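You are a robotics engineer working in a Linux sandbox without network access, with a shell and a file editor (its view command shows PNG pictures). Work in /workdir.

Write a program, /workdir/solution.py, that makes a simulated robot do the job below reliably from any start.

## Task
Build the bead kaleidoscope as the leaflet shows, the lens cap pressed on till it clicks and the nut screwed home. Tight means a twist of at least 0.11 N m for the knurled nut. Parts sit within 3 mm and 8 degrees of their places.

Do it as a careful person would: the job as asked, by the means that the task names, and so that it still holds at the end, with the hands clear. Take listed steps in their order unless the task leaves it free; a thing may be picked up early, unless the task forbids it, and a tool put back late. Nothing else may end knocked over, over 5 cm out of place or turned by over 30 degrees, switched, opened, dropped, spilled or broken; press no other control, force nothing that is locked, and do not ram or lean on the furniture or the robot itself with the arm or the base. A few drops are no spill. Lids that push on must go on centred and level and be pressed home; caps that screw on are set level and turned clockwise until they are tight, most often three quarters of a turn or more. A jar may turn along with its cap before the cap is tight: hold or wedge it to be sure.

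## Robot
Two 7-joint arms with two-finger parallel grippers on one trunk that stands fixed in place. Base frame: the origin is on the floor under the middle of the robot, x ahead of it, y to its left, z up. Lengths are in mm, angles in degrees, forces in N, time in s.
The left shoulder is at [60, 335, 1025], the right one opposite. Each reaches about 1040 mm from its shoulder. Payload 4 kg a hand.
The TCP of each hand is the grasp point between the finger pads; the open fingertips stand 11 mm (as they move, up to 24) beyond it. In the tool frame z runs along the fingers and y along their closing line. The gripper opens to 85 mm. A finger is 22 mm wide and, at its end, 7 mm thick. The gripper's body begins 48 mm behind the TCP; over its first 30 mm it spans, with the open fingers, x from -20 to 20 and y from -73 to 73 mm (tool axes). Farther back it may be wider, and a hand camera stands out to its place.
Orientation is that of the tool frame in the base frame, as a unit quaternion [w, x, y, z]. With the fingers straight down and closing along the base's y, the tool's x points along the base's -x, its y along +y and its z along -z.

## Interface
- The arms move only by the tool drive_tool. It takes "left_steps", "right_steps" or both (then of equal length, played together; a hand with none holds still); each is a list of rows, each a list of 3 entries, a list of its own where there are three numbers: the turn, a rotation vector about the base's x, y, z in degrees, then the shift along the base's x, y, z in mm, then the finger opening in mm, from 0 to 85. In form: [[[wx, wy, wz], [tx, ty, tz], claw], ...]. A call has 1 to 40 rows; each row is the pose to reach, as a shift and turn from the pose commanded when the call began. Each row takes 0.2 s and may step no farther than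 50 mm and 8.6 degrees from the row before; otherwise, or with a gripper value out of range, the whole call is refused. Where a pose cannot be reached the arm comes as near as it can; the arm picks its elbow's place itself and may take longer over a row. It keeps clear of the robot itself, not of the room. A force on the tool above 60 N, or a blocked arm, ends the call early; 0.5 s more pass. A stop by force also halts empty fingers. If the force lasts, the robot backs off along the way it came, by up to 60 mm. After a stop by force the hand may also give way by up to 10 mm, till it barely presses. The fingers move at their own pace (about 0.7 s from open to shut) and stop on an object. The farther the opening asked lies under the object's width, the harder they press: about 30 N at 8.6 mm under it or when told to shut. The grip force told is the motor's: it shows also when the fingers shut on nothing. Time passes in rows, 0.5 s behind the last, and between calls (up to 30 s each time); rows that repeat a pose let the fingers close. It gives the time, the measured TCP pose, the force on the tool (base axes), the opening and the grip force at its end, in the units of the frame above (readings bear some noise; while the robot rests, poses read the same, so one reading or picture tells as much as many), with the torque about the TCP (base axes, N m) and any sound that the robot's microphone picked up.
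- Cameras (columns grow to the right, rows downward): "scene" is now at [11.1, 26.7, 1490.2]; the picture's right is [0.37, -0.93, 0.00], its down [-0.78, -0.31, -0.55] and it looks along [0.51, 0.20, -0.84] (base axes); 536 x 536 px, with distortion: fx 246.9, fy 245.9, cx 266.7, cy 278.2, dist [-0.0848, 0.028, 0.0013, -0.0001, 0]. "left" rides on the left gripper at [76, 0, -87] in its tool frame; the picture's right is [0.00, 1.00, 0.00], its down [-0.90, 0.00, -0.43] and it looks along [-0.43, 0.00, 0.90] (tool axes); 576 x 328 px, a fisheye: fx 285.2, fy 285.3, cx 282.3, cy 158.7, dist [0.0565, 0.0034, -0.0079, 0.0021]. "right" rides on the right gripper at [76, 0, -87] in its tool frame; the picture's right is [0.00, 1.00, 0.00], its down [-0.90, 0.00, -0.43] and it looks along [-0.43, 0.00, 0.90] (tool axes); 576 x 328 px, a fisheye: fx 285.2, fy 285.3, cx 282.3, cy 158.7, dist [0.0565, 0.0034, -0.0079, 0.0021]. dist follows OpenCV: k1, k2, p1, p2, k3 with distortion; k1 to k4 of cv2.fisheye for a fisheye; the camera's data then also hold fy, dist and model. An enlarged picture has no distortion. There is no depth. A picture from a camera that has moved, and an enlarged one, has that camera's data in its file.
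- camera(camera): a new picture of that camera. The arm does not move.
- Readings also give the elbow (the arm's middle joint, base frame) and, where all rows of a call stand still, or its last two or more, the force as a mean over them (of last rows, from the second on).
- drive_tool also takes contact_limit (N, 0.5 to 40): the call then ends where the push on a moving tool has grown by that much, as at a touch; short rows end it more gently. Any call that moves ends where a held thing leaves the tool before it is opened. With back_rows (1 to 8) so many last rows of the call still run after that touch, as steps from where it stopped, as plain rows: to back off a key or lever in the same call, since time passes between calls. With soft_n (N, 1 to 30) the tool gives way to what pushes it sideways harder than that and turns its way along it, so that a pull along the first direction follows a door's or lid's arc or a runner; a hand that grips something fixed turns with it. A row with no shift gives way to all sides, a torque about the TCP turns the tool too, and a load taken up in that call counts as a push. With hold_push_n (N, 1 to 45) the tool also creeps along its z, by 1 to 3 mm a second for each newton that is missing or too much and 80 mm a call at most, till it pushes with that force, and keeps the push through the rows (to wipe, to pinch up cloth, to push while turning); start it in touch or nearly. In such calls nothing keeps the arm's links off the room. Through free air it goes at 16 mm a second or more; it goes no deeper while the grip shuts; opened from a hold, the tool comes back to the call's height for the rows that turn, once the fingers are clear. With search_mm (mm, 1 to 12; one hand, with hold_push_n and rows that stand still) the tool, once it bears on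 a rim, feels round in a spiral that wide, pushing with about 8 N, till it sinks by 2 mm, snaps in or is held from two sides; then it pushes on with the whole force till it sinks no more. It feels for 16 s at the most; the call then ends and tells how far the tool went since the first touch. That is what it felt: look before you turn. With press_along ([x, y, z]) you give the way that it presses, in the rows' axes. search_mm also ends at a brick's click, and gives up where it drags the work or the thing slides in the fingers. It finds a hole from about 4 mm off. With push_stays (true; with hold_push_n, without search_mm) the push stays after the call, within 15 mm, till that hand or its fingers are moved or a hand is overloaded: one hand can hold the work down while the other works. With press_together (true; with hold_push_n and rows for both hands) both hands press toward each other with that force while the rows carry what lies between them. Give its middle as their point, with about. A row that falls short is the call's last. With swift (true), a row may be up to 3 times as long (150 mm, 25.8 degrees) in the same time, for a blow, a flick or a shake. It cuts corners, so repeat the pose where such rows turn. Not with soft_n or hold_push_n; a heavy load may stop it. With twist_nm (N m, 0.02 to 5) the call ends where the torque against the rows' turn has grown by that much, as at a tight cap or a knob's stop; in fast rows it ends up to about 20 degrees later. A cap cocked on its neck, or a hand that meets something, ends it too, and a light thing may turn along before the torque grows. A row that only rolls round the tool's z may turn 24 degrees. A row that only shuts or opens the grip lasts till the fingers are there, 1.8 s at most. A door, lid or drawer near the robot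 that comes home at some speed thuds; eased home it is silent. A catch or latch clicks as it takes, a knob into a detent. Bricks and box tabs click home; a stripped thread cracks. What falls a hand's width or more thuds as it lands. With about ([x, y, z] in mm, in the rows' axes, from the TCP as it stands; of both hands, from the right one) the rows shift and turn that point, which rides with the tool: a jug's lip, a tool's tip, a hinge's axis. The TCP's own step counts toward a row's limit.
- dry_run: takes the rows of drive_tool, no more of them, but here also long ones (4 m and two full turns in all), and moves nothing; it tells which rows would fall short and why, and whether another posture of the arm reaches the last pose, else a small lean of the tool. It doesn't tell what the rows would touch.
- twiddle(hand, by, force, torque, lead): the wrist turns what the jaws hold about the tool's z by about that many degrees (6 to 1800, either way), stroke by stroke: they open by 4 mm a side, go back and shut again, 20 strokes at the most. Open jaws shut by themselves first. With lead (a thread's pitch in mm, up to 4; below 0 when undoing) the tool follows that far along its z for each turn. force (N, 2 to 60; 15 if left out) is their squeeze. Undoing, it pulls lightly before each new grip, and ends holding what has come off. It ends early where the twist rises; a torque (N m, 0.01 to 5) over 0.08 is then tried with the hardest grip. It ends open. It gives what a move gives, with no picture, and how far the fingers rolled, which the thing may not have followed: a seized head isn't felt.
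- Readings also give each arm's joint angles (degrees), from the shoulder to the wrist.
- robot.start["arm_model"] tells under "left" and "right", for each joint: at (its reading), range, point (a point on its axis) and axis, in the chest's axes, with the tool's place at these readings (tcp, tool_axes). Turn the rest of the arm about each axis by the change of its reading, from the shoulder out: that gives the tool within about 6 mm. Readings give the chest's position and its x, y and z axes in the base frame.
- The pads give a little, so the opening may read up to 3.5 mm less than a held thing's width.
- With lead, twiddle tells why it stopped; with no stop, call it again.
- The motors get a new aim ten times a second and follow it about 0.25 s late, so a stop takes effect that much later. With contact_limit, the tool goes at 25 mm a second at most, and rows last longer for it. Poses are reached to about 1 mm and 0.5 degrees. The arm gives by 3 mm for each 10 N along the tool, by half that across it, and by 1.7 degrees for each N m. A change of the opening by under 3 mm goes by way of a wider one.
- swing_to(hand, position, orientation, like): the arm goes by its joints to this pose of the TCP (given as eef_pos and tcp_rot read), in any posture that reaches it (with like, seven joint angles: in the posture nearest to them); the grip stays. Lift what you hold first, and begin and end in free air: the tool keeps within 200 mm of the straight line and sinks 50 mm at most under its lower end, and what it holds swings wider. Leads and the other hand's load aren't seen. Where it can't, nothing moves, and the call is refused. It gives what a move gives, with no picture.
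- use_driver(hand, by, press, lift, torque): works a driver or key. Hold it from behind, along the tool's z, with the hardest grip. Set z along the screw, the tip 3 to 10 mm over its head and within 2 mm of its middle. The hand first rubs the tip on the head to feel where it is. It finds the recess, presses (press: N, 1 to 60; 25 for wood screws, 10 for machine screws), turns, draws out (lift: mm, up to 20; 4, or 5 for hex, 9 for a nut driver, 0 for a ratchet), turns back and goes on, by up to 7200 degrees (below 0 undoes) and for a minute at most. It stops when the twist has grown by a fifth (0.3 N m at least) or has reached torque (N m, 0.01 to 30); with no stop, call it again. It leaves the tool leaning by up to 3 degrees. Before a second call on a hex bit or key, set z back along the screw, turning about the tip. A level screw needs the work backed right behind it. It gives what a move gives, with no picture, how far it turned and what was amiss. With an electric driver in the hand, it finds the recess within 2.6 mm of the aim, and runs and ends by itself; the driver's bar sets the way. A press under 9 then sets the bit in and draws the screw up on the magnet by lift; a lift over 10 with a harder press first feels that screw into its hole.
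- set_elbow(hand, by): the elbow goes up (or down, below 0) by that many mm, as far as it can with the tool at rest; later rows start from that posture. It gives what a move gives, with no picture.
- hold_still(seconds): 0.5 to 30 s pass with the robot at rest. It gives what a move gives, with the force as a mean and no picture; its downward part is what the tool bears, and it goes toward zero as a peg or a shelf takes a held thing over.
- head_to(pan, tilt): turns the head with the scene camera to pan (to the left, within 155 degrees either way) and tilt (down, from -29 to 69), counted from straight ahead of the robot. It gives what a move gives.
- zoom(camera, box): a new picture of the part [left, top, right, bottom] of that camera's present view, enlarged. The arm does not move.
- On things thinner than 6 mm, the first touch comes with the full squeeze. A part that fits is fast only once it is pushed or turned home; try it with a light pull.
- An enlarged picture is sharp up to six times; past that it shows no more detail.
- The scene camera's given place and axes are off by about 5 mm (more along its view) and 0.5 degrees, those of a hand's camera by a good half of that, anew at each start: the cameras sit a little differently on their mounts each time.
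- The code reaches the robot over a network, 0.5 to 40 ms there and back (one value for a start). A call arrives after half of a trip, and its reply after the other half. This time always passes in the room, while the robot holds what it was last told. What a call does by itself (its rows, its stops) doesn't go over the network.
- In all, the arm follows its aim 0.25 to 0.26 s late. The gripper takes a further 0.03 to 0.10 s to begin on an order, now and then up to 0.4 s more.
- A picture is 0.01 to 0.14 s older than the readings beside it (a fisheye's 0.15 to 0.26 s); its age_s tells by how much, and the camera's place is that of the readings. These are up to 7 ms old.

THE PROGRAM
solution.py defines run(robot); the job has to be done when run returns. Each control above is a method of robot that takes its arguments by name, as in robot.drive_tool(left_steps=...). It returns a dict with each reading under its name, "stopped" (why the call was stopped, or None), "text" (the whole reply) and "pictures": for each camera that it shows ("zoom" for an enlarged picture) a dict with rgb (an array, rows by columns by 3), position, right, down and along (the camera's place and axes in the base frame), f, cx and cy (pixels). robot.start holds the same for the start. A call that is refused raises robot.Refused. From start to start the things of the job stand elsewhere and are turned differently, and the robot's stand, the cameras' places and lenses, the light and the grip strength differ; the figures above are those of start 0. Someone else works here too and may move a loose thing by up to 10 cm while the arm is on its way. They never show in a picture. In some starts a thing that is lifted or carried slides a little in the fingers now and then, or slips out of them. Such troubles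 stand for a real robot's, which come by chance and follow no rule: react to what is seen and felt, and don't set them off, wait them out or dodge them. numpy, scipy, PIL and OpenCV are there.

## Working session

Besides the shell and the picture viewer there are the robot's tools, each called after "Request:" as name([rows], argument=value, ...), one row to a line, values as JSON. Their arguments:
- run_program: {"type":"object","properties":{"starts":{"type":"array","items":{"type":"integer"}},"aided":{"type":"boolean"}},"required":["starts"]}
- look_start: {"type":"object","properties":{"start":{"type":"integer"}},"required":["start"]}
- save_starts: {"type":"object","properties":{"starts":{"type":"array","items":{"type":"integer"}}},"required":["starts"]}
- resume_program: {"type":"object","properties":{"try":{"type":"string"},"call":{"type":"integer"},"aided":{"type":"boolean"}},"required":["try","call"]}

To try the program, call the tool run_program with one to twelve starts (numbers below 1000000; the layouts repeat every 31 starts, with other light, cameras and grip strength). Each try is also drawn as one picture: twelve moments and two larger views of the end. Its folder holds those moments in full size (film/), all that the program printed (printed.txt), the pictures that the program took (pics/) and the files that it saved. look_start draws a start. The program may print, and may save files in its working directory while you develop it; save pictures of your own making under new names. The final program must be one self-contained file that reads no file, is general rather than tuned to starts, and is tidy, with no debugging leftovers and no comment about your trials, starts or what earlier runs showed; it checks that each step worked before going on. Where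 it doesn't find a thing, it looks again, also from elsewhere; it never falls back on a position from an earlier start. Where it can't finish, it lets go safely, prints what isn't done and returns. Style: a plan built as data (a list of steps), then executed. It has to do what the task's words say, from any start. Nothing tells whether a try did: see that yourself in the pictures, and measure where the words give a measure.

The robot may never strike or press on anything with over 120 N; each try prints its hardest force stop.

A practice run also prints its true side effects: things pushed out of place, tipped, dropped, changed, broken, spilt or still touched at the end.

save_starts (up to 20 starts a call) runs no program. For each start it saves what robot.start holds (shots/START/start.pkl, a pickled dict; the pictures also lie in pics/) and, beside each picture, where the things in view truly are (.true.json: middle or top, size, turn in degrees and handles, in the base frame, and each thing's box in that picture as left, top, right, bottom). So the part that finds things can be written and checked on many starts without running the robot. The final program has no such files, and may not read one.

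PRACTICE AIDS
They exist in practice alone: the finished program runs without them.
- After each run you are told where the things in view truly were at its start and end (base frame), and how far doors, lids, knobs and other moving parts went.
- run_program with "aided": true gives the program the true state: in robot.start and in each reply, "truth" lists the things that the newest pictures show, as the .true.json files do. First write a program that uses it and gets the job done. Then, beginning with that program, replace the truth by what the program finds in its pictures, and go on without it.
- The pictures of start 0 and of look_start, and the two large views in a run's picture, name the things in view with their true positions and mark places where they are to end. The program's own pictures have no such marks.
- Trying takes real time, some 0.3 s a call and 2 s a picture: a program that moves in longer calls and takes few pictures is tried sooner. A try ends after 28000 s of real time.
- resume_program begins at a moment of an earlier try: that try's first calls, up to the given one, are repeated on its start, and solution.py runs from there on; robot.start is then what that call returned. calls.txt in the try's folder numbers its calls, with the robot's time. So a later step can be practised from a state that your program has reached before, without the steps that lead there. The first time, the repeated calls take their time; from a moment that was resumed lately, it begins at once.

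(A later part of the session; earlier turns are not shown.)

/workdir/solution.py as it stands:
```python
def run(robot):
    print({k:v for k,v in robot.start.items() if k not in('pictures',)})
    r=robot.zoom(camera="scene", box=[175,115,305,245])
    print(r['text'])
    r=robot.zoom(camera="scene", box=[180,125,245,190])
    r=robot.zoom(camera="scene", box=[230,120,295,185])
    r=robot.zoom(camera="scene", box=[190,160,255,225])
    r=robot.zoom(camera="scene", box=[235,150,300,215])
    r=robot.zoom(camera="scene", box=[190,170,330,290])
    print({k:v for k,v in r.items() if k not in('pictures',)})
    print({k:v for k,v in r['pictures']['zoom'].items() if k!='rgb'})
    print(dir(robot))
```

View /workdir/runs/002_start0/film.png

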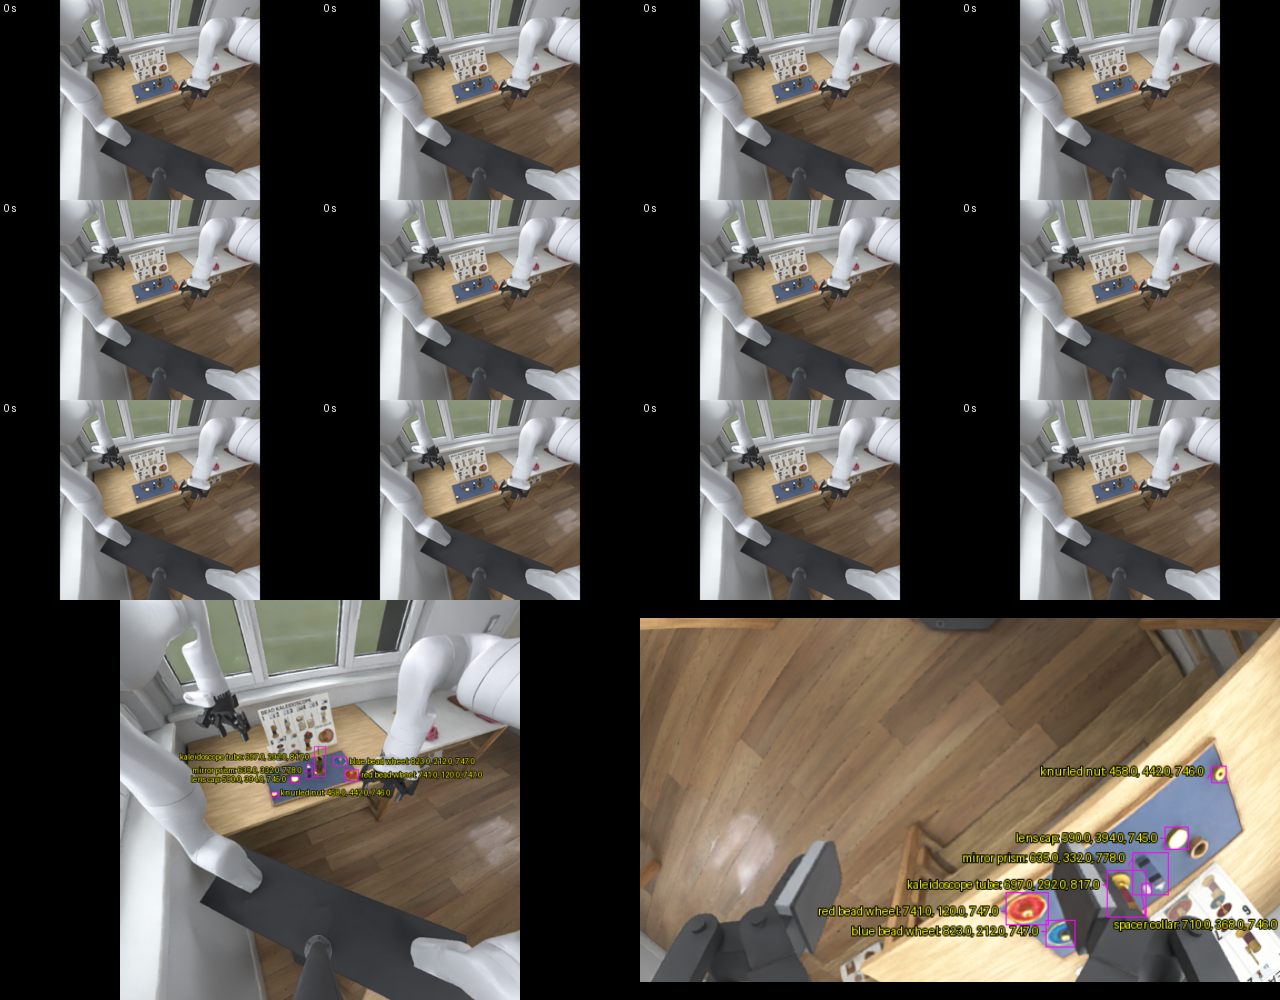

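View /workdir/runs/002_start0/pics/001_zoom.png

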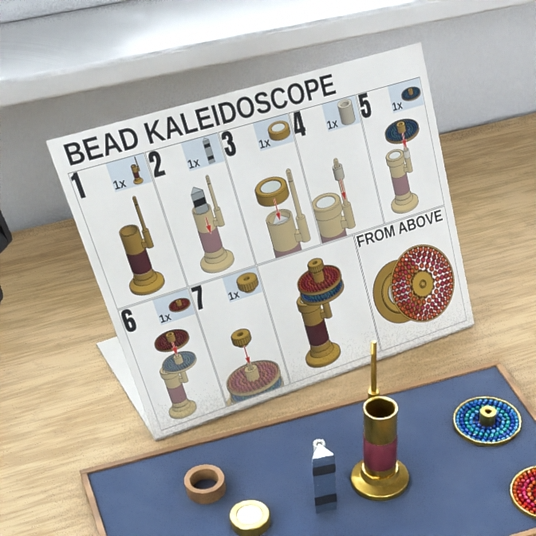

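View /workdir/runs/002_start0/pics/002_zoom.png

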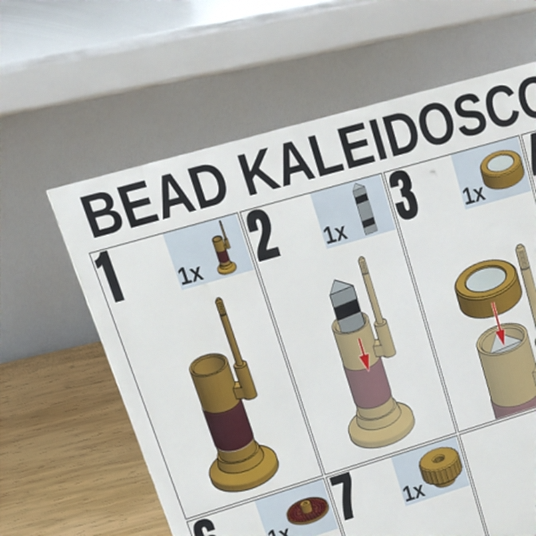

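View /workdir/runs/002_start0/pics/006_zoom.png

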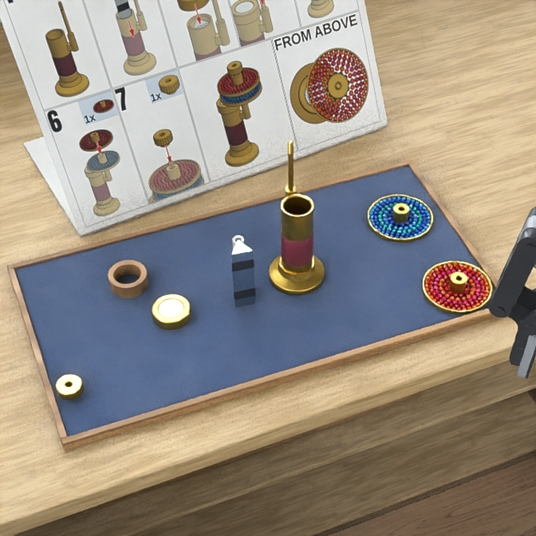

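```bash
cd /workdir; cat > summ.py <<'E'
import json,pickle,numpy as np,sys
from PIL import Image
ims=[]
for s in range(20):
    st=pickle.load(open(f'shots/{s}/start.pkl','rb'))
    th={}
    for c in('scene','left','right'):
        for t in json.load(open(f'shots/{s}/pics/000_{c}.true.json'))['things']:
            th[t['name']]=t
    print(s,st['left_eef_pos'],st['right_eef_pos'],st['head pan, tilt'],st['chest position'],st['pictures']['scene']['position'], st['pictures']['scene']['rgb'].shape,st['pictures']['scene']['f'],st['pictures']['left']['rgb'].shape,st['pictures']['left']['f'])
    for n,t in th.items(): print('    ',n,t['centre'],t['size'],t['yaw'],t['tilt'],t['foot_top_z'])
    ims.append(st['pictures']['scene']['rgb'])
W=np.vstack([np.hstack([np.array(Image.fromarray(i).resize((400,400))) for i in ims[r*5:r*5+5]]) for r in range(4)])
Image.fromarray(W).save('pics/all.png')
E
python3 summ.py
```

```text
0 [406.4, 492.4, 1112.8] [375.1, -22.0, 1076.1] [21.7, 56.8] [-0.0, 0.0, 1024.7] [  11.1   26.7 1490.2] (536, 536, 3) 246.9 (328, 576, 3) 285.2
     kaleidoscope tube [697.0, 292.0, 817.0] [65.0, 62.0, 157.0] 35.0 0 [739.0, 896.0]
     mirror prism [635.0, 332.0, 778.0] [20.0, 23.0, 78.0] 157.0 0 [739.0, 817.0]
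     spacer collar [710.0, 368.0, 746.0] [14.0, 14.0, 14.0] 74.0 0 [739.0, 753.0]
     blue bead wheel [823.0, 212.0, 747.0] [77.0, 77.0, 17.0] 1.0 0 [739.0, 756.0]
     red bead wheel [741.0, 120.0, 747.0] [77.0, 77.0, 17.0] -141.0 0 [739.0, 756.0]
     lens cap [590.0, 394.0, 745.0] [42.0, 42.0, 12.0] 38.0 0 [739.0, 751.0]
     knurled nut [458.0, 442.0, 746.0] [27.0, 25.0, 15.0] 115.0 0 [739.0, 754.0]
1 [445.8, 440.6, 1039.1] [376.0, 9.4, 1015.0] [21.4, 44.7] [0.0, -0.1, 1024.9] [  22.3   30.7 1506.8] (536, 536, 3) 288.0 (328, 576, 3) 285.2
     kaleidoscope tube [730.0, 286.0, 817.0] [65.0, 62.0, 157.0] -28.0 0 [739.0, 896.0]
     mirror prism [569.0, 420.0, 778.0] [20.0, 23.0, 78.0] -25.0 0 [739.0, 817.0]
     spacer collar [774.0, 338.0, 746.0] [14.0, 14.0, 14.0] 73.0 0 [739.0, 753.0]
     blue bead wheel [657.0, 218.0, 747.0] [77.0, 77.0, 17.0] -147.0 0 [739.0, 756.0]
     red bead wheel [764.0, 124.0, 747.0] [77.0, 77.0, 17.0] -174.0 0 [739.0, 756.0]
     lens cap [726.0, 398.0, 745.0] [42.0, 42.0, 12.0] -71.0 0 [739.0, 751.0]
     knurled nut [676.0, 462.0, 746.0] [27.0, 25.0, 15.0] -120.0 0 [739.0, 754.0]
     blue bead board [672.0, 311.0, 742.0] [500.0, 260.0, 25.0] -45.0 0 [730.0, 755.0]
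2 [479.3, 613.0, 1034.0] [370.7, 65.0, 982.7] [26.6, 47.6] [0.1, 0.0, 1024.7] [  16.9   36.5 1502.6] (536, 536, 3) 289.8 (328, 576, 3) 285.2
     kaleidoscope tube [549.0, 524.0, 817.0] [65.0, 62.0, 157.0] 100.0 0 [739.0, 896.0]
     mirror prism [465.0, 363.0, 778.0] [20.0, 23.0, 78.0] -146.0 0 [739.0, 817.0]
     spacer collar [694.0, 354.0, 746.0] [14.0, 14.0, 14.0] -21.0 0 [739.0, 753.0]
     blue bead wheel [761.0, 177.0, 747.0] [77.0, 77.0, 17.0] -54.0 0 [739.0, 756.0]
     red bead wheel [646.0, 238.0, 747.0] [77.0, 77.0, 17.0] 79.0 0 [739.0, 756.0]
     lens cap [563.0, 409.0, 745.0] [42.0, 42.0, 12.0] 58.0 0 [739.0, 751.0]
     knurled nut [625.0, 338.0, 746.0] [27.0, 25.0, 15.0] 106.0 0 [739.0, 754.0]
     blue bead board [638.0, 335.0, 742.0] [500.0, 260.0, 25.0] -49.0 0 [730.0, 755.0]
3 [413.0, 441.9, 1109.7] [514.5, -469.0, 1060.6] [23.6, 49.0] [0.1, -0.1, 1024.8] [  17.5   32.2 1500.6] (536, 536, 3) 266.2 (328, 576, 3) 285.2
     kaleidoscope tube [702.0, 351.0, 817.0] [65.0, 62.0, 157.0] 89.0 0 [739.0, 896.0]
     mirror prism [450.0, 433.0, 747.0] [20.0, 23.0, 78.0] -141.0 94 [729.0, 765.0]
     spacer collar [625.0, 368.0, 746.0] [14.0, 14.0, 14.0] 57.0 0 [739.0, 753.0]
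     blue bead wheel [825.0, 200.0, 747.0] [77.0, 77.0, 17.0] -47.0 0 [739.0, 756.0]
     red bead wheel [724.0, 108.0, 747.0] [77.0, 77.0, 17.0] 79.0 0 [739.0, 756.0]
     lens cap [700.0, 236.0, 745.0] [42.0, 42.0, 12.0] 126.0 0 [739.0, 751.0]
     knurled nut [518.0, 430.0, 746.0] [27.0, 25.0, 15.0] 53.0 0 [739.0, 754.0]
4 [444.1, 442.8, 1094.2] [517.9, -457.1, 982.9] [15.9, 54.6] [0.1, -0.1, 1024.8] [  15.8   20.5 1493. ] (536, 536, 3) 280.2 (328, 576, 3) 285.2
     kaleidoscope tube [762.0, 348.0, 817.0] [65.0, 62.0, 157.0] -143.0 0 [739.0, 896.0]
     mirror prism [613.0, 407.0, 778.0] [20.0, 23.0, 78.0] 86.0 0 [739.0, 817.0]
     spacer collar [461.0, 358.0, 746.0] [14.0, 14.0, 14.0] -140.0 0 [739.0, 753.0]
     blue bead wheel [841.0, 219.0, 747.0] [77.0, 77.0, 17.0] -45.0 0 [739.0, 756.0]
     red bead wheel [709.0, 161.0, 747.0] [77.0, 77.0, 17.0] -43.0 0 [739.0, 756.0]
     lens cap [611.0, 288.0, 745.0] [42.0, 42.0, 12.0] -101.0 0 [739.0, 751.0]
     knurled nut [529.0, 477.0, 746.0] [27.0, 25.0, 15.0] -68.0 0 [739.0, 754.0]
     blue bead board [672.0, 311.0, 742.0] [500.0, 260.0, 25.0] -45.0 0 [730.0, 755.0]
5 [530.7, 533.5, 1030.0] [374.0, 41.7, 1068.2] [26.7, 45.1] [0.1, -0.1, 1024.8] [  18.8   37.6 1506.1] (536, 536, 3) 295.8 (328, 576, 3) 285.2
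     kaleidoscope tube [679.0, 403.0, 817.0] [65.0, 62.0, 157.0] 121.0 0 [739.0, 896.0]
     mirror prism [596.0, 524.0, 778.0] [20.0, 23.0, 78.0] -27.0 0 [739.0, 817.0]
     spacer collar [627.0, 499.0, 746.0] [14.0, 14.0, 14.0] -26.0 0 [739.0, 753.0]
     blue bead wheel [842.0, 225.0, 747.0] [77.0, 77.0, 17.0] -42.0 0 [739.0, 756.0]
     red bead wheel [782.0, 302.0, 747.0] [77.0, 77.0, 17.0] -32.0 0 [739.0, 756.0]
     lens cap [603.0, 238.0, 745.0] [42.0, 42.0, 12.0] 178.0 0 [739.0, 751.0]
     knurled nut [644.0, 173.0, 746.0] [27.0, 25.0, 15.0] 159.0 0 [739.0, 754.0]
     blue bead board [667.0, 307.0, 742.0] [500.0, 260.0, 25.0] -42.0 0 [730.0, 755.0]
     kaleidoscope leaflet [870.0, 536.0, 863.0] [420.0, 193.0, 265.0] -44.0 0 [730.0, 995.0]
6 [390.8, 490.6, 1112.8] [375.7, 19.1, 1096.1] [28.1, 48.1] [0.1, -0.1, 1024.9] [  15.5   38.1 1501.8] (536, 536, 3) 226.8 (328, 576, 3) 285.2
     kaleidoscope tube [584.0, 352.0, 817.0] [65.0, 62.0, 157.0] 148.0 0 [739.0, 896.0]
     mirror prism [458.0, 325.0, 769.0] [20.0, 23.0, 78.0] -128.0 0 [730.0, 808.0]
     spacer collar [542.0, 558.0, 746.0] [14.0, 14.0, 14.0] -126.0 0 [739.0, 753.0]
     blue bead wheel [806.0, 255.0, 747.0] [77.0, 77.0, 17.0] -45.0 0 [739.0, 756.0]
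     red bead wheel [477.0, 418.0, 747.0] [77.0, 77.0, 17.0] 13.0 0 [739.0, 756.0]
     lens cap [672.0, 454.0, 745.0] [42.0, 42.0, 12.0] -71.0 0 [739.0, 751.0]
     knurled nut [663.0, 380.0, 746.0] [27.0, 25.0, 15.0] 28.0 0 [739.0, 754.0]
7 [422.2, 561.3, 1075.9] [376.3, 0.6, 1032.6] [22.7, 42.5] [-0.1, -0.1, 1024.8] [  23.1   33.2 1509.9] (536, 536, 3) 298.4 (328, 576, 3) 285.2
     kaleidoscope tube [715.0, 393.0, 817.0] [65.0, 62.0, 157.0] 99.0 0 [739.0, 896.0]
     mirror prism [453.0, 500.0, 769.0] [20.0, 23.0, 78.0] 110.0 0 [730.0, 808.0]
     spacer collar [577.0, 421.0, 746.0] [14.0, 14.0, 14.0] -11.0 0 [739.0, 753.0]
     blue bead wheel [853.0, 221.0, 747.0] [77.0, 77.0, 17.0] 9.0 0 [739.0, 756.0]
     red bead wheel [764.0, 132.0, 747.0] [77.0, 77.0, 17.0] -172.0 0 [739.0, 756.0]
     lens cap [635.0, 272.0, 745.0] [42.0, 42.0, 12.0] -53.0 0 [739.0, 751.0]
     knurled nut [590.0, 364.0, 746.0] [27.0, 25.0, 15.0] -83.0 0 [739.0, 754.0]
8 [437.9, 488.5, 1067.2] [374.2, 34.9, 1105.4] [27.6, 47.6] [0.1, 0.0, 1024.9] [  16.3   37.8 1502.6] (536, 536, 3) 310.2 (328, 576, 3) 285.2
     kaleidoscope tube [586.0, 276.0, 817.0] [65.0, 62.0, 157.0] 2.0 0 [739.0, 896.0]
     mirror prism [523.0, 414.0, 778.0] [20.0, 23.0, 78.0] -58.0 0 [739.0, 817.0]
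     spacer collar [563.0, 401.0, 746.0] [14.0, 14.0, 14.0] 141.0 0 [739.0, 753.0]
     blue bead wheel [802.0, 297.0, 747.0] [77.0, 77.0, 17.0] -94.0 0 [739.0, 756.0]
     red bead wheel [701.0, 169.0, 747.0] [77.0, 77.0, 17.0] -12.0 0 [739.0, 756.0]
     lens cap [467.0, 476.0, 745.0] [42.0, 42.0, 12.0] 127.0 0 [739.0, 751.0]
     knurled nut [701.0, 410.0, 746.0] [27.0, 25.0, 15.0] -71.0 0 [739.0, 754.0]
     blue bead board [633.0, 345.0, 742.0] [500.0, 260.0, 25.0] -45.0 0 [730.0, 755.0]
9 [457.0, 474.1, 1028.7] [376.3, 6.9, 1005.0] [24.4, 47.1] [-0.1, 0.1, 1024.8] [  18.8   33.8 1503.3] (536, 536, 3) 235.9 (328, 576, 3) 285.2
     kaleidoscope tube [737.0, 187.0, 817.0] [65.0, 62.0, 157.0] -28.0 0 [739.0, 896.0]
     mirror prism [452.0, 425.0, 778.0] [20.0, 23.0, 78.0] 130.0 0 [739.0, 817.0]
     spacer collar [561.0, 210.0, 737.0] [14.0, 14.0, 14.0] -122.0 0 [730.0, 744.0]
     blue bead wheel [811.0, 251.0, 747.0] [77.0, 77.0, 17.0] -46.0 0 [739.0, 756.0]
     red bead wheel [624.0, 282.0, 747.0] [77.0, 77.0, 17.0] -56.0 0 [739.0, 756.0]
     lens cap [578.0, 528.0, 745.0] [42.0, 42.0, 12.0] -85.0 0 [739.0, 751.0]
     knurled nut [687.0, 450.0, 746.0] [27.0, 25.0, 15.0] 116.0 0 [739.0, 754.0]
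     blue bead board [643.0, 346.0, 742.0] [500.0, 260.0, 25.0] -46.0 0 [730.0, 755.0]
     kaleidoscope leaflet [790.0, 607.0, 863.0] [420.0, 193.0, 265.0] -39.0 0 [730.0, 995.0]
10 [459.7, 426.4, 1093.4] [375.6, 22.3, 1084.9] [28.0, 48.5] [-0.1, 0.1, 1024.9] [  15.3   37.8 1501.4] (536, 536, 3) 265.4 (328, 576, 3) 285.2
     kaleidoscope tube [598.0, 266.0, 817.0] [65.0, 62.0, 157.0] 152.0 0 [739.0, 896.0]
     mirror prism [482.0, 389.0, 778.0] [20.0, 23.0, 78.0] 40.0 0 [739.0, 817.0]
     spacer collar [495.0, 317.0, 746.0] [14.0, 14.0, 14.0] 107.0 0 [739.0, 753.0]
     blue bead wheel [843.0, 215.0, 747.0] [77.0, 77.0, 17.0] -167.0 0 [739.0, 756.0]
     red bead wheel [680.0, 167.0, 747.0] [77.0, 77.0, 17.0] -100.0 0 [739.0, 756.0]
     lens cap [430.0, 484.0, 736.0] [42.0, 42.0, 12.0] -1.0 0 [730.0, 743.0]
     knurled nut [751.0, 256.0, 746.0] [27.0, 25.0, 15.0] 69.0 0 [739.0, 754.0]
     blue bead board [661.0, 309.0, 742.0] [500.0, 260.0, 25.0] -46.0 0 [730.0, 755.0]
11 [465.5, 420.1, 1080.8] [376.1, 0.4, 1072.7] [20.1, 47.0] [-0.1, 0.1, 1024.7] [  21.1   28.2 1503.5] (536, 536, 3) 255.3 (328, 576, 3) 285.2
     kaleidoscope tube [693.0, 402.0, 817.0] [65.0, 62.0, 157.0] -47.0 0 [739.0, 896.0]
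     mirror prism [484.0, 459.0, 778.0] [20.0, 23.0, 78.0] 85.0 0 [739.0, 817.0]
     spacer collar [639.0, 292.0, 746.0] [14.0, 14.0, 14.0] 81.0 0 [739.0, 753.0]
     blue bead wheel [718.0, 143.0, 747.0] [77.0, 77.0, 17.0] -64.0 0 [739.0, 756.0]
     red bead wheel [590.0, 353.0, 747.0] [77.0, 77.0, 17.0] 128.0 0 [739.0, 756.0]
     lens cap [743.0, 335.0, 745.0] [42.0, 42.0, 12.0] -180.0 0 [739.0, 751.0]
     knurled nut [812.0, 122.0, 746.0] [27.0, 25.0, 15.0] -150.0 0 [739.0, 754.0]
     blue bead board [672.0, 312.0, 742.0] [500.0, 260.0, 25.0] -46.0 0 [730.0, 755.0]
12 [477.0, 407.1, 1024.4] [375.9, -16.1, 1108.4] [34.6, 48.6] [0.0, -0.1, 1024.8] [  10.3   45.8 1501.2] (536, 536, 3) 226.1 (328, 576, 3) 285.2
     kaleidoscope tube [621.0, 247.0, 817.0] [65.0, 62.0, 157.0] 116.0 0 [739.0, 896.0]
     mirror prism [558.0, 438.0, 778.0] [20.0, 23.0, 78.0] 172.0 0 [739.0, 817.0]
     spacer collar [568.0, 391.0, 746.0] [14.0, 14.0, 14.0] -97.0 0 [739.0, 753.0]
     blue bead wheel [859.0, 210.0, 747.0] [77.0, 77.0, 17.0] -41.0 0 [739.0, 756.0]
     red bead wheel [721.0, 145.0, 747.0] [77.0, 77.0, 17.0] 9.0 0 [739.0, 756.0]
     lens cap [674.0, 383.0, 745.0] [42.0, 42.0, 12.0] 151.0 0 [739.0, 751.0]
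     knurled nut [706.0, 297.0, 746.0] [27.0, 25.0, 15.0] 32.0 0 [739.0, 754.0]
     blue bead board [683.0, 289.0, 742.0] [500.0, 260.0, 25.0] -41.0 0 [730.0, 755.0]
     kaleidoscope leaflet [858.0, 532.0, 863.0] [420.0, 193.0, 265.0] -45.0 0 [730.0, 995.0]
13 [504.7, 520.7, 1048.4] [373.3, 47.3, 1010.2] [36.7, 50.5] [0.0, 0.2, 1024.8] [   7.2   47.1 1498.6] (536, 536, 3) 258.5 (328, 576, 3) 285.2
     kaleidoscope tube [369.0, 514.0, 808.0] [65.0, 62.0, 157.0] 81.0 0 [730.0, 887.0]
     mirror prism [653.0, 462.0, 778.0] [20.0, 23.0, 78.0] 25.0 0 [739.0, 817.0]
     spacer collar [599.0, 375.0, 746.0] [14.0, 14.0, 14.0] -30.0 0 [739.0, 753.0]
     blue bead wheel [800.0, 261.0, 747.0] [77.0, 77.0, 17.0] -126.0 0 [739.0, 756.0]
     red bead wheel [675.0, 217.0, 747.0] [77.0, 77.0, 17.0] 107.0 0 [739.0, 756.0]
     lens cap [514.0, 316.0, 745.0] [42.0, 42.0, 12.0] 141.0 0 [739.0, 751.0]
     knurled nut [588.0, 425.0, 746.0] [27.0, 25.0, 15.0] 75.0 0 [739.0, 754.0]
     blue bead board [646.0, 330.0, 742.0] [500.0, 260.0, 25.0] -44.0 0 [730.0, 755.0]
     kaleidoscope leaflet [845.0, 568.0, 863.0] [420.0, 193.0, 265.0] -32.0 0 [730.0, 995.0]
14 [414.9, 351.1, 1086.8] [375.2, -28.5, 1039.6] [22.4, 47.8] [-0.1, 0.1, 1024.9] [  20.5   31.5 1500.9] (536, 536, 3) 275.4 (328, 576, 3) 285.2
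     kaleidoscope tube [685.0, 277.0, 817.0] [65.0, 62.0, 157.0] 155.0 0 [739.0, 896.0]
     mirror prism [440.0, 379.0, 778.0] [20.0, 23.0, 78.0] 18.0 0 [739.0, 817.0]
     spacer collar [753.0, 363.0, 746.0] [14.0, 14.0, 14.0] 73.0 0 [739.0, 753.0]
     blue bead wheel [851.0, 218.0, 747.0] [77.0, 77.0, 17.0] -43.0 0 [739.0, 756.0]
     red bead wheel [747.0, 139.0, 747.0] [77.0, 77.0, 17.0] -137.0 0 [739.0, 756.0]
     lens cap [676.0, 428.0, 745.0] [42.0, 42.0, 12.0] -56.0 0 [739.0, 751.0]
     knurled nut [665.0, 363.0, 746.0] [27.0, 25.0, 15.0] -146.0 0 [739.0, 754.0]
     blue bead board [678.0, 304.0, 742.0] [500.0, 260.0, 25.0] -43.0 0 [730.0, 755.0]
15 [504.3, 558.4, 1016.2] [374.5, 35.5, 1074.9] [20.0, 48.2] [0.1, 0.0, 1024.6] [  20.1   27.8 1501.7] (536, 536, 3) 285.6 (328, 576, 3) 285.2
     kaleidoscope tube [633.0, 333.0, 817.0] [65.0, 62.0, 157.0] 32.0 0 [739.0, 896.0]
     mirror prism [564.0, 392.0, 778.0] [20.0, 23.0, 78.0] -179.0 0 [739.0, 817.0]
     spacer collar [562.0, 269.0, 746.0] [14.0, 14.0, 14.0] -33.0 0 [739.0, 753.0]
     blue bead wheel [866.0, 233.0, 747.0] [77.0, 77.0, 17.0] -137.0 0 [739.0, 756.0]
     red bead wheel [757.0, 192.0, 747.0] [77.0, 77.0, 17.0] -20.0 0 [739.0, 756.0]
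     lens cap [718.0, 365.0, 745.0] [42.0, 42.0, 12.0] -69.0 0 [739.0, 751.0]
     knurled nut [490.0, 279.0, 737.0] [27.0, 25.0, 15.0] 171.0 0 [730.0, 745.0]
     blue bead board [672.0, 311.0, 742.0] [500.0, 260.0, 25.0] -45.0 0 [730.0, 755.0]
16 [492.3, 568.8, 1019.8] [375.7, 11.3, 1087.0] [25.2, 47.3] [0.1, -0.2, 1024.7] [  18.    34.8 1502.9] (536, 536, 3) 274.9 (328, 576, 3) 285.2
     kaleidoscope tube [640.0, 406.0, 817.0] [65.0, 62.0, 157.0] -59.0 0 [739.0, 896.0]
     mirror prism [610.0, 532.0, 778.0] [20.0, 23.0, 78.0] 13.0 0 [739.0, 817.0]
     spacer collar [535.0, 552.0, 746.0] [14.0, 14.0, 14.0] -61.0 0 [739.0, 753.0]
     blue bead wheel [829.0, 253.0, 747.0] [77.0, 77.0, 17.0] 141.0 0 [739.0, 756.0]
     red bead wheel [655.0, 264.0, 747.0] [77.0, 77.0, 17.0] -29.0 0 [739.0, 756.0]
     lens cap [533.0, 376.0, 745.0] [42.0, 42.0, 12.0] -179.0 0 [739.0, 751.0]
     knurled nut [487.0, 333.0, 746.0] [27.0, 25.0, 15.0] -149.0 0 [739.0, 754.0]
     kaleidoscope leaflet [790.0, 582.0, 863.0] [420.0, 193.0, 265.0] -47.0 0 [730.0, 995.0]
     blue bead board [636.0, 346.0, 742.0] [500.0, 260.0, 25.0] -45.0 0 [730.0, 755.0]
17 [398.4, 582.2, 1042.1] [376.4, 3.5, 1012.7] [30.4, 45.5] [0.1, -0.0, 1024.8] [  15.9   42.2 1505.6] (536, 536, 3) 226.6 (328, 576, 3) 285.2
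     kaleidoscope tube [561.0, 330.0, 817.0] [65.0, 62.0, 157.0] 49.0 0 [739.0, 896.0]
     mirror prism [864.0, 237.0, 778.0] [20.0, 23.0, 78.0] 141.0 0 [739.0, 817.0]
     spacer collar [541.0, 515.0, 746.0] [14.0, 14.0, 14.0] 97.0 0 [739.0, 753.0]
     blue bead wheel [743.0, 136.0, 747.0] [77.0, 77.0, 17.0] -170.0 0 [739.0, 756.0]
     red bead wheel [632.0, 269.0, 747.0] [77.0, 77.0, 17.0] -48.0 0 [739.0, 756.0]
     lens cap [479.0, 398.0, 745.0] [42.0, 42.0, 12.0] -148.0 0 [739.0, 751.0]
     knurled nut [772.0, 278.0, 746.0] [27.0, 25.0, 15.0] -122.0 0 [739.0, 754.0]
18 [540.2, 523.7, 1019.9] [375.8, 16.2, 1058.3] [26.1, 47.1] [0.1, -0.1, 1024.7] [  17.6   36.  1503.3] (536, 536, 3) 237.5 (328, 576, 3) 285.2
     kaleidoscope tube [639.0, 271.0, 817.0] [65.0, 62.0, 157.0] -65.0 0 [739.0, 896.0]
     mirror prism [473.0, 355.0, 778.0] [20.0, 23.0, 78.0] -165.0 0 [739.0, 817.0]
     spacer collar [736.0, 407.0, 746.0] [14.0, 14.0, 14.0] 3.0 0 [739.0, 753.0]
     blue bead wheel [872.0, 235.0, 747.0] [77.0, 77.0, 17.0] 106.0 0 [739.0, 756.0]
     red bead wheel [711.0, 198.0, 747.0] [77.0, 77.0, 17.0] -119.0 0 [739.0, 756.0]
     lens cap [585.0, 475.0, 745.0] [42.0, 42.0, 12.0] 129.0 0 [739.0, 751.0]
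     blue bead board [682.0, 303.0, 742.0] [500.0, 260.0, 25.0] -43.0 0 [730.0, 755.0]
     kaleidoscope leaflet [888.0, 516.0, 863.0] [420.0, 193.0, 265.0] -40.0 0 [730.0, 995.0]
19 [387.7, 552.5, 1044.7] [371.6, 58.1, 982.6] [16.2, 51.4] [-0.1, 0.1, 1024.9] [  18.8   21.8 1497.3] (536, 536, 3) 260.7 (328, 576, 3) 285.2
     kaleidoscope tube [680.0, 402.0, 817.0] [65.0, 62.0, 157.0] 30.0 0 [739.0, 896.0]
     mirror prism [579.0, 378.0, 778.0] [20.0, 23.0, 78.0] -179.0 0 [739.0, 817.0]
     spacer collar [543.0, 290.0, 746.0] [14.0, 14.0, 14.0] -150.0 0 [739.0, 753.0]
     blue bead wheel [752.0, 124.0, 747.0] [77.0, 77.0, 17.0] 99.0 0 [739.0, 756.0]
     red bead wheel [737.0, 313.0, 747.0] [77.0, 77.0, 17.0] 125.0 0 [739.0, 756.0]
     lens cap [641.0, 267.0, 745.0] [42.0, 42.0, 12.0] -52.0 0 [739.0, 751.0]
     knurled nut [518.0, 390.0, 746.0] [27.0, 25.0, 15.0] 86.0 0 [739.0, 754.0]
     kaleidoscope leaflet [776.0, 592.0, 863.0] [420.0, 193.0, 265.0] -44.0 0 [730.0, 995.0]
```

View /workdir/pics/all.png

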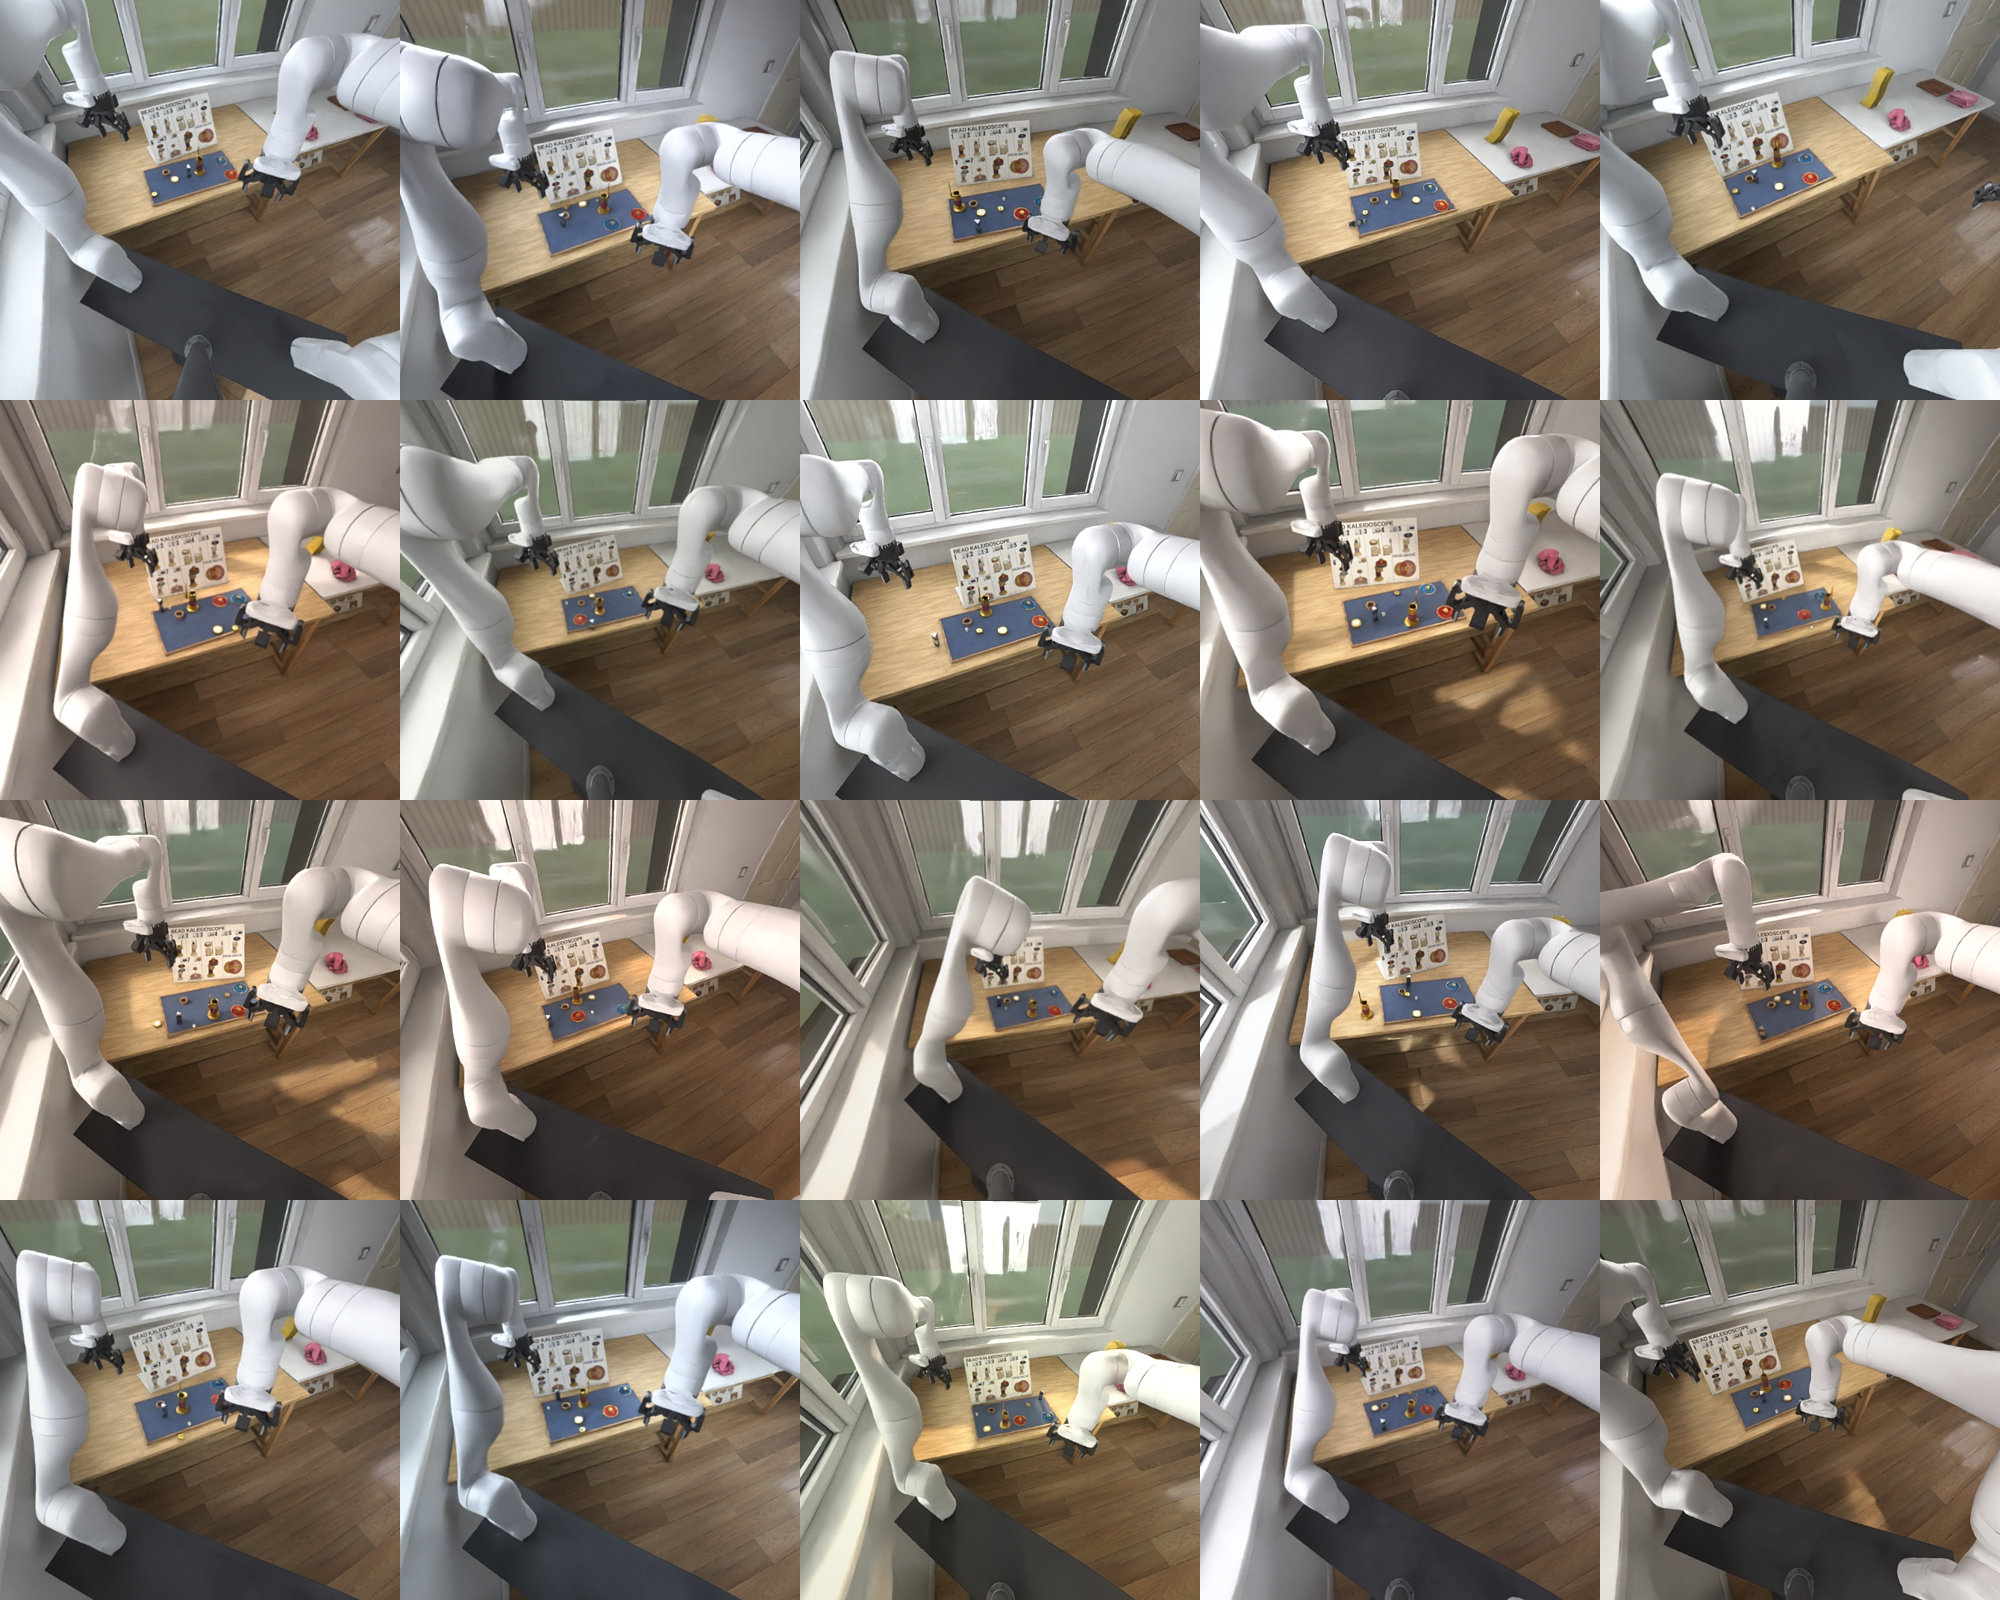

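```bash
mkdir -p /workdir/dev && cd /workdir/dev && cat > base.py <<'E'
import numpy as np, cv2, pickle, time
from scipy.spatial.transform import Rotation as Rot

def q2R(q): return Rot.from_quat([q[1],q[2],q[3],q[0]]).as_matrix()
def R2q(R):
    q=Rot.from_matrix(R).as_quat(); return [float(q[3]),float(q[0]),float(q[1]),float(q[2])]
def Rz(a): return Rot.from_euler('z',a,degrees=True).as_matrix()
DOWN=np.diag([-1.,1,-1])
def down(yaw,pitch=0):
    # yaw: direction in which the camera looks; pitch>0: fingers point forward
    return Rz(yaw)@Rot.from_euler('y',-pitch,degrees=True).as_matrix()@DOWN

class Bot:
    def __init__(s,robot):
        s.r=robot; s.last=robot.start; s.grip={h:min(85,robot.start[h+'_gripper_width']) for h in('left','right')}
        s.truth={t['name']:t for t in robot.start.get('truth',[])}
    def upd(s,r):
        if 'left_eef_pos' in r or 'right_eef_pos' in r: s.last={**s.last,**r}
        for t in r.get('truth',[]): s.truth[t['name']]=t
        return r
    def pos(s,h): return np.array(s.last[h+'_eef_pos'],float)
    def rot(s,h): return q2R(s.last[h+'_tcp_rot'])
    def move(s,h,p=None,R=None,grip=None,step=40,turn=8,hold=0,**kw):
        if grip is not None: s.grip[h]=grip
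        p=s.pos(h) if p is None else np.array(p,float)
        R=s.rot(h) if R is None else R
        while True:
            d=p-s.pos(h); w=Rot.from_matrix(R@s.rot(h).T).as_rotvec(degrees=True)
            n=int(max(1,np.ceil(np.linalg.norm(d)/step),np.ceil(np.linalg.norm(w)/turn)))
            m=min(n,40-hold)
            rows=[[list(map(float,w*k/n)),list(map(float,d*k/n)),float(s.grip[h])] for k in range(1,m+1)]
            rows+= [rows[-1]]*hold
            r=s.upd(s.r.drive_tool(**{h+'_steps':rows},**kw))
            if m==n or r['stopped']: return r
    def zoom_at(s,cam,P,half,pic=None):
        pic=pic or s.upd(s.r.camera(camera=cam))['pictures'][cam]
        u,v=project(pic,np.array(P,float))
        H,W=pic['rgb'].shape[:2]
        hw=half; hh=half*H/W
        u=np.clip(u,hw,W-hw); v=np.clip(v,hh,H-hh)
        return s.upd(s.r.zoom(camera=cam,box=[int(u-hw),int(v-hh),int(u+hw),int(v+hh)]))['pictures']['zoom']

def project(pic,P):
    d=np.asarray(P,float)-np.asarray(pic['position'])
    x=d@np.asarray(pic['right']); y=d@np.asarray(pic['down']); z=d@np.asarray(pic['along'])
    x=x/z; y=y/z
    m=pic.get('model')
    if m=='fisheye':
        k=pic['dist']; r=np.hypot(x,y)+1e-12; t=np.arctan(r)
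        sc=t*(1+k[0]*t**2+k[1]*t**4+k[2]*t**6+k[3]*t**8)/r
        x,y=x*sc,y*sc
    elif m=='radial':
        k=pic['dist']; r2=x*x+y*y; sc=1+k[0]*r2+k[1]*r2**2+k[4]*r2**3
        x,y=x*sc+2*k[2]*x*y+k[3]*(r2+2*x*x),y*sc+k[2]*(r2+2*y*y)+2*k[3]*x*y
    return np.stack([pic['cx']+pic['f']*x,pic['cy']+pic.get('fy',pic['f'])*y],-1)
E
cat > t1.py <<'E'
def run(robot):
    b=Bot(robot)
    T=b.truth
    c=lambda n:np.array(T[n]['centre'])
    t0=time.time()
    r=b.move('left',[640,400,1030],down(45,30))
    print(r['text'], list(r['pictures']), time.time()-t0)
    pic=r['pictures'].get('left')
    print({k:v for k,v in pic.items() if k!='rgb'})
    r=b.move('left',[640,380,930],down(45,70))
    robot.camera(camera='left')
    robot.zoom(camera='left',box=[100,0,476,214])
    robot.zoom(camera='left',box=[100,60,290,168])
    robot.zoom(camera='left',box=[200,60,390,168])
    tube=c('kaleidoscope tube')
    b.move('left',[640,300,950],down(45,0))
    r=b.move('left',[tube[0]+10,tube[1]+10,930],down(45,0))
    b.zoom_at('left',tube+[0,0,20],100)
    b.move('left',tube+[55,55,110],down(45,0))
    b.zoom_at('left',tube+[0,0,20],100)
    b.move('left',[650,330,950],down(45,0))
    for n,h in (('mirror prism',850),('spacer collar',800),('lens cap',800),('knurled nut',800),('blue bead wheel',820),('red bead wheel',820)):
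        p=c(n)
        b.move('left',[p[0],p[1],950],down(45,0))
        b.move('left',[p[0],p[1],h],down(45,0))
        b.zoom_at('left',p,100 if 'wheel' in n or 'prism' in n else 50)
        b.move('left',[p[0],p[1],950],down(45,0))
    print(b.truth)
E
cat base.py t1.py > ../solution.py
```

```text
(no output)
```

Request:
run_program(starts=[0], aided=true)

```text
start 0: the program crashed; ended at 5 s after 1 calls; force stops 0; side effects: none; picture: runs/003_start0/film.png
truly, at the start (base frame, mm): kaleidoscope tube middle [697.0, 292.0, 817.0], turned 35.0 degrees; mirror prism middle [635.0, 332.0, 778.0], turned 157.0 degrees; spacer collar middle [710.0, 368.0, 746.0], turned 74.0 degrees; blue bead wheel middle [823.0, 212.0, 747.0], turned 1.0 degrees; red bead wheel middle [741.0, 120.0, 747.0], turned -141.0 degrees; lens cap middle [590.0, 394.0, 745.0], turned 38.0 degrees; knurled nut middle [458.0, 442.0, 746.0], turned 115.0 degrees
truly, at the end (base frame, mm): kaleidoscope tube middle [697.0, 292.0, 817.0], turned 35.0 degrees; mirror prism middle [635.0, 332.0, 778.0], turned 157.0 degrees; spacer collar middle [710.0, 368.0, 746.0], turned 74.0 degrees; blue bead wheel middle [823.0, 212.0, 747.0], turned 1.0 degrees; red bead wheel middle [741.0, 120.0, 747.0], turned -141.0 degrees; lens cap middle [590.0, 394.0, 745.0], turned 38.0 degrees; knurled nut middle [458.0, 442.0, 746.0], turned 115.0 degrees; blue bead board middle [663.0, 325.0, 742.0], turned -47.0 degrees; kaleidoscope leaflet middle [889.0, 490.0, 863.0], turned -39.0 degrees
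t: 5.5
left_eef_pos: [640.5, 401.3, 1027.9]
left_tcp_rot: [0.237, -0.368, 0.893, 0.101]
left_contact_force: [0.2, -0.1, -0.4]
left_wrist_torque: [-0.02, 0.0, 0.02]
left_gripper_width: 85.1
left_grasp_force: 0.1
left_joint angles: [34.6, 83.0, 136.7, 86.4, -90.0, 107.4, -170.7]
left_elbow: [416.2, 106.5, 1071.3]
right_eef_pos: [375.1, -21.9, 1076.2]
right_tcp_rot: [0.0, 0.0, 1.0, 0.0]
right_contact_force: [-0.5, -0.5, -0.1]
right_wrist_torque: [0.03, 0.02, 0.04]
right_gripper_width: 85.2
right_grasp_force: 0.2
right_joint angles: [43.3, 17.9, -1.2, 79.3, 0.4, 82.8, 135.5]
right_elbow: [158.9, -244.0, 1430.3]
left joints allow a turn about the tool's z of: [340.0, 0.0]
chest position: [-0.0, 0.0, 1024.7]
chest axes: [[1.0, 0.0, 0.0], [0.0, 1.0, 0.0], [0.0, 0.0, 1.0]]
head pan, tilt: [21.7, 56.8] [] 3.5376524925231934
Traceback (most recent call last):
  File "solution.py", line 64, in run
    print({k:v for k,v in pic.items() if k!='rgb'})
                          ^^^^^^^^^
AttributeError: 'NoneType' object has no attribute 'items'
```

```bash
cd /workdir; d=$(ls -d runs/* | tail -1); echo $d; head -c 2500 $d/printed.txt; cat $d/calls.txt; ls $d/pics | grep png
```

```text
runs/003_start0
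t: 5.5
left_eef_pos: [640.5, 401.3, 1027.9]
left_tcp_rot: [0.237, -0.368, 0.893, 0.101]
left_contact_force: [0.2, -0.1, -0.4]
left_wrist_torque: [-0.02, 0.0, 0.02]
left_gripper_width: 85.1
left_grasp_force: 0.1
left_joint angles: [34.6, 83.0, 136.7, 86.4, -90.0, 107.4, -170.7]
left_elbow: [416.2, 106.5, 1071.3]
right_eef_pos: [375.1, -21.9, 1076.2]
right_tcp_rot: [0.0, 0.0, 1.0, 0.0]
right_contact_force: [-0.5, -0.5, -0.1]
right_wrist_torque: [0.03, 0.02, 0.04]
right_gripper_width: 85.2
right_grasp_force: 0.2
right_joint angles: [43.3, 17.9, -1.2, 79.3, 0.4, 82.8, 135.5]
right_elbow: [158.9, -244.0, 1430.3]
left joints allow a turn about the tool's z of: [340.0, 0.0]
chest position: [-0.0, 0.0, 1024.7]
chest axes: [[1.0, 0.0, 0.0], [0.0, 1.0, 0.0], [0.0, 0.0, 1.0]]
head pan, tilt: [21.7, 56.8] [] 3.5376524925231934
Traceback (most recent call last):
  File "solution.py", line 64, in run
    print({k:v for k,v in pic.items() if k!='rgb'})
                          ^^^^^^^^^
AttributeError: 'NoneType' object has no attribute 'items'
1 5.5 s drive_tool
000_left.png
000_right.png
000_scene.png
```

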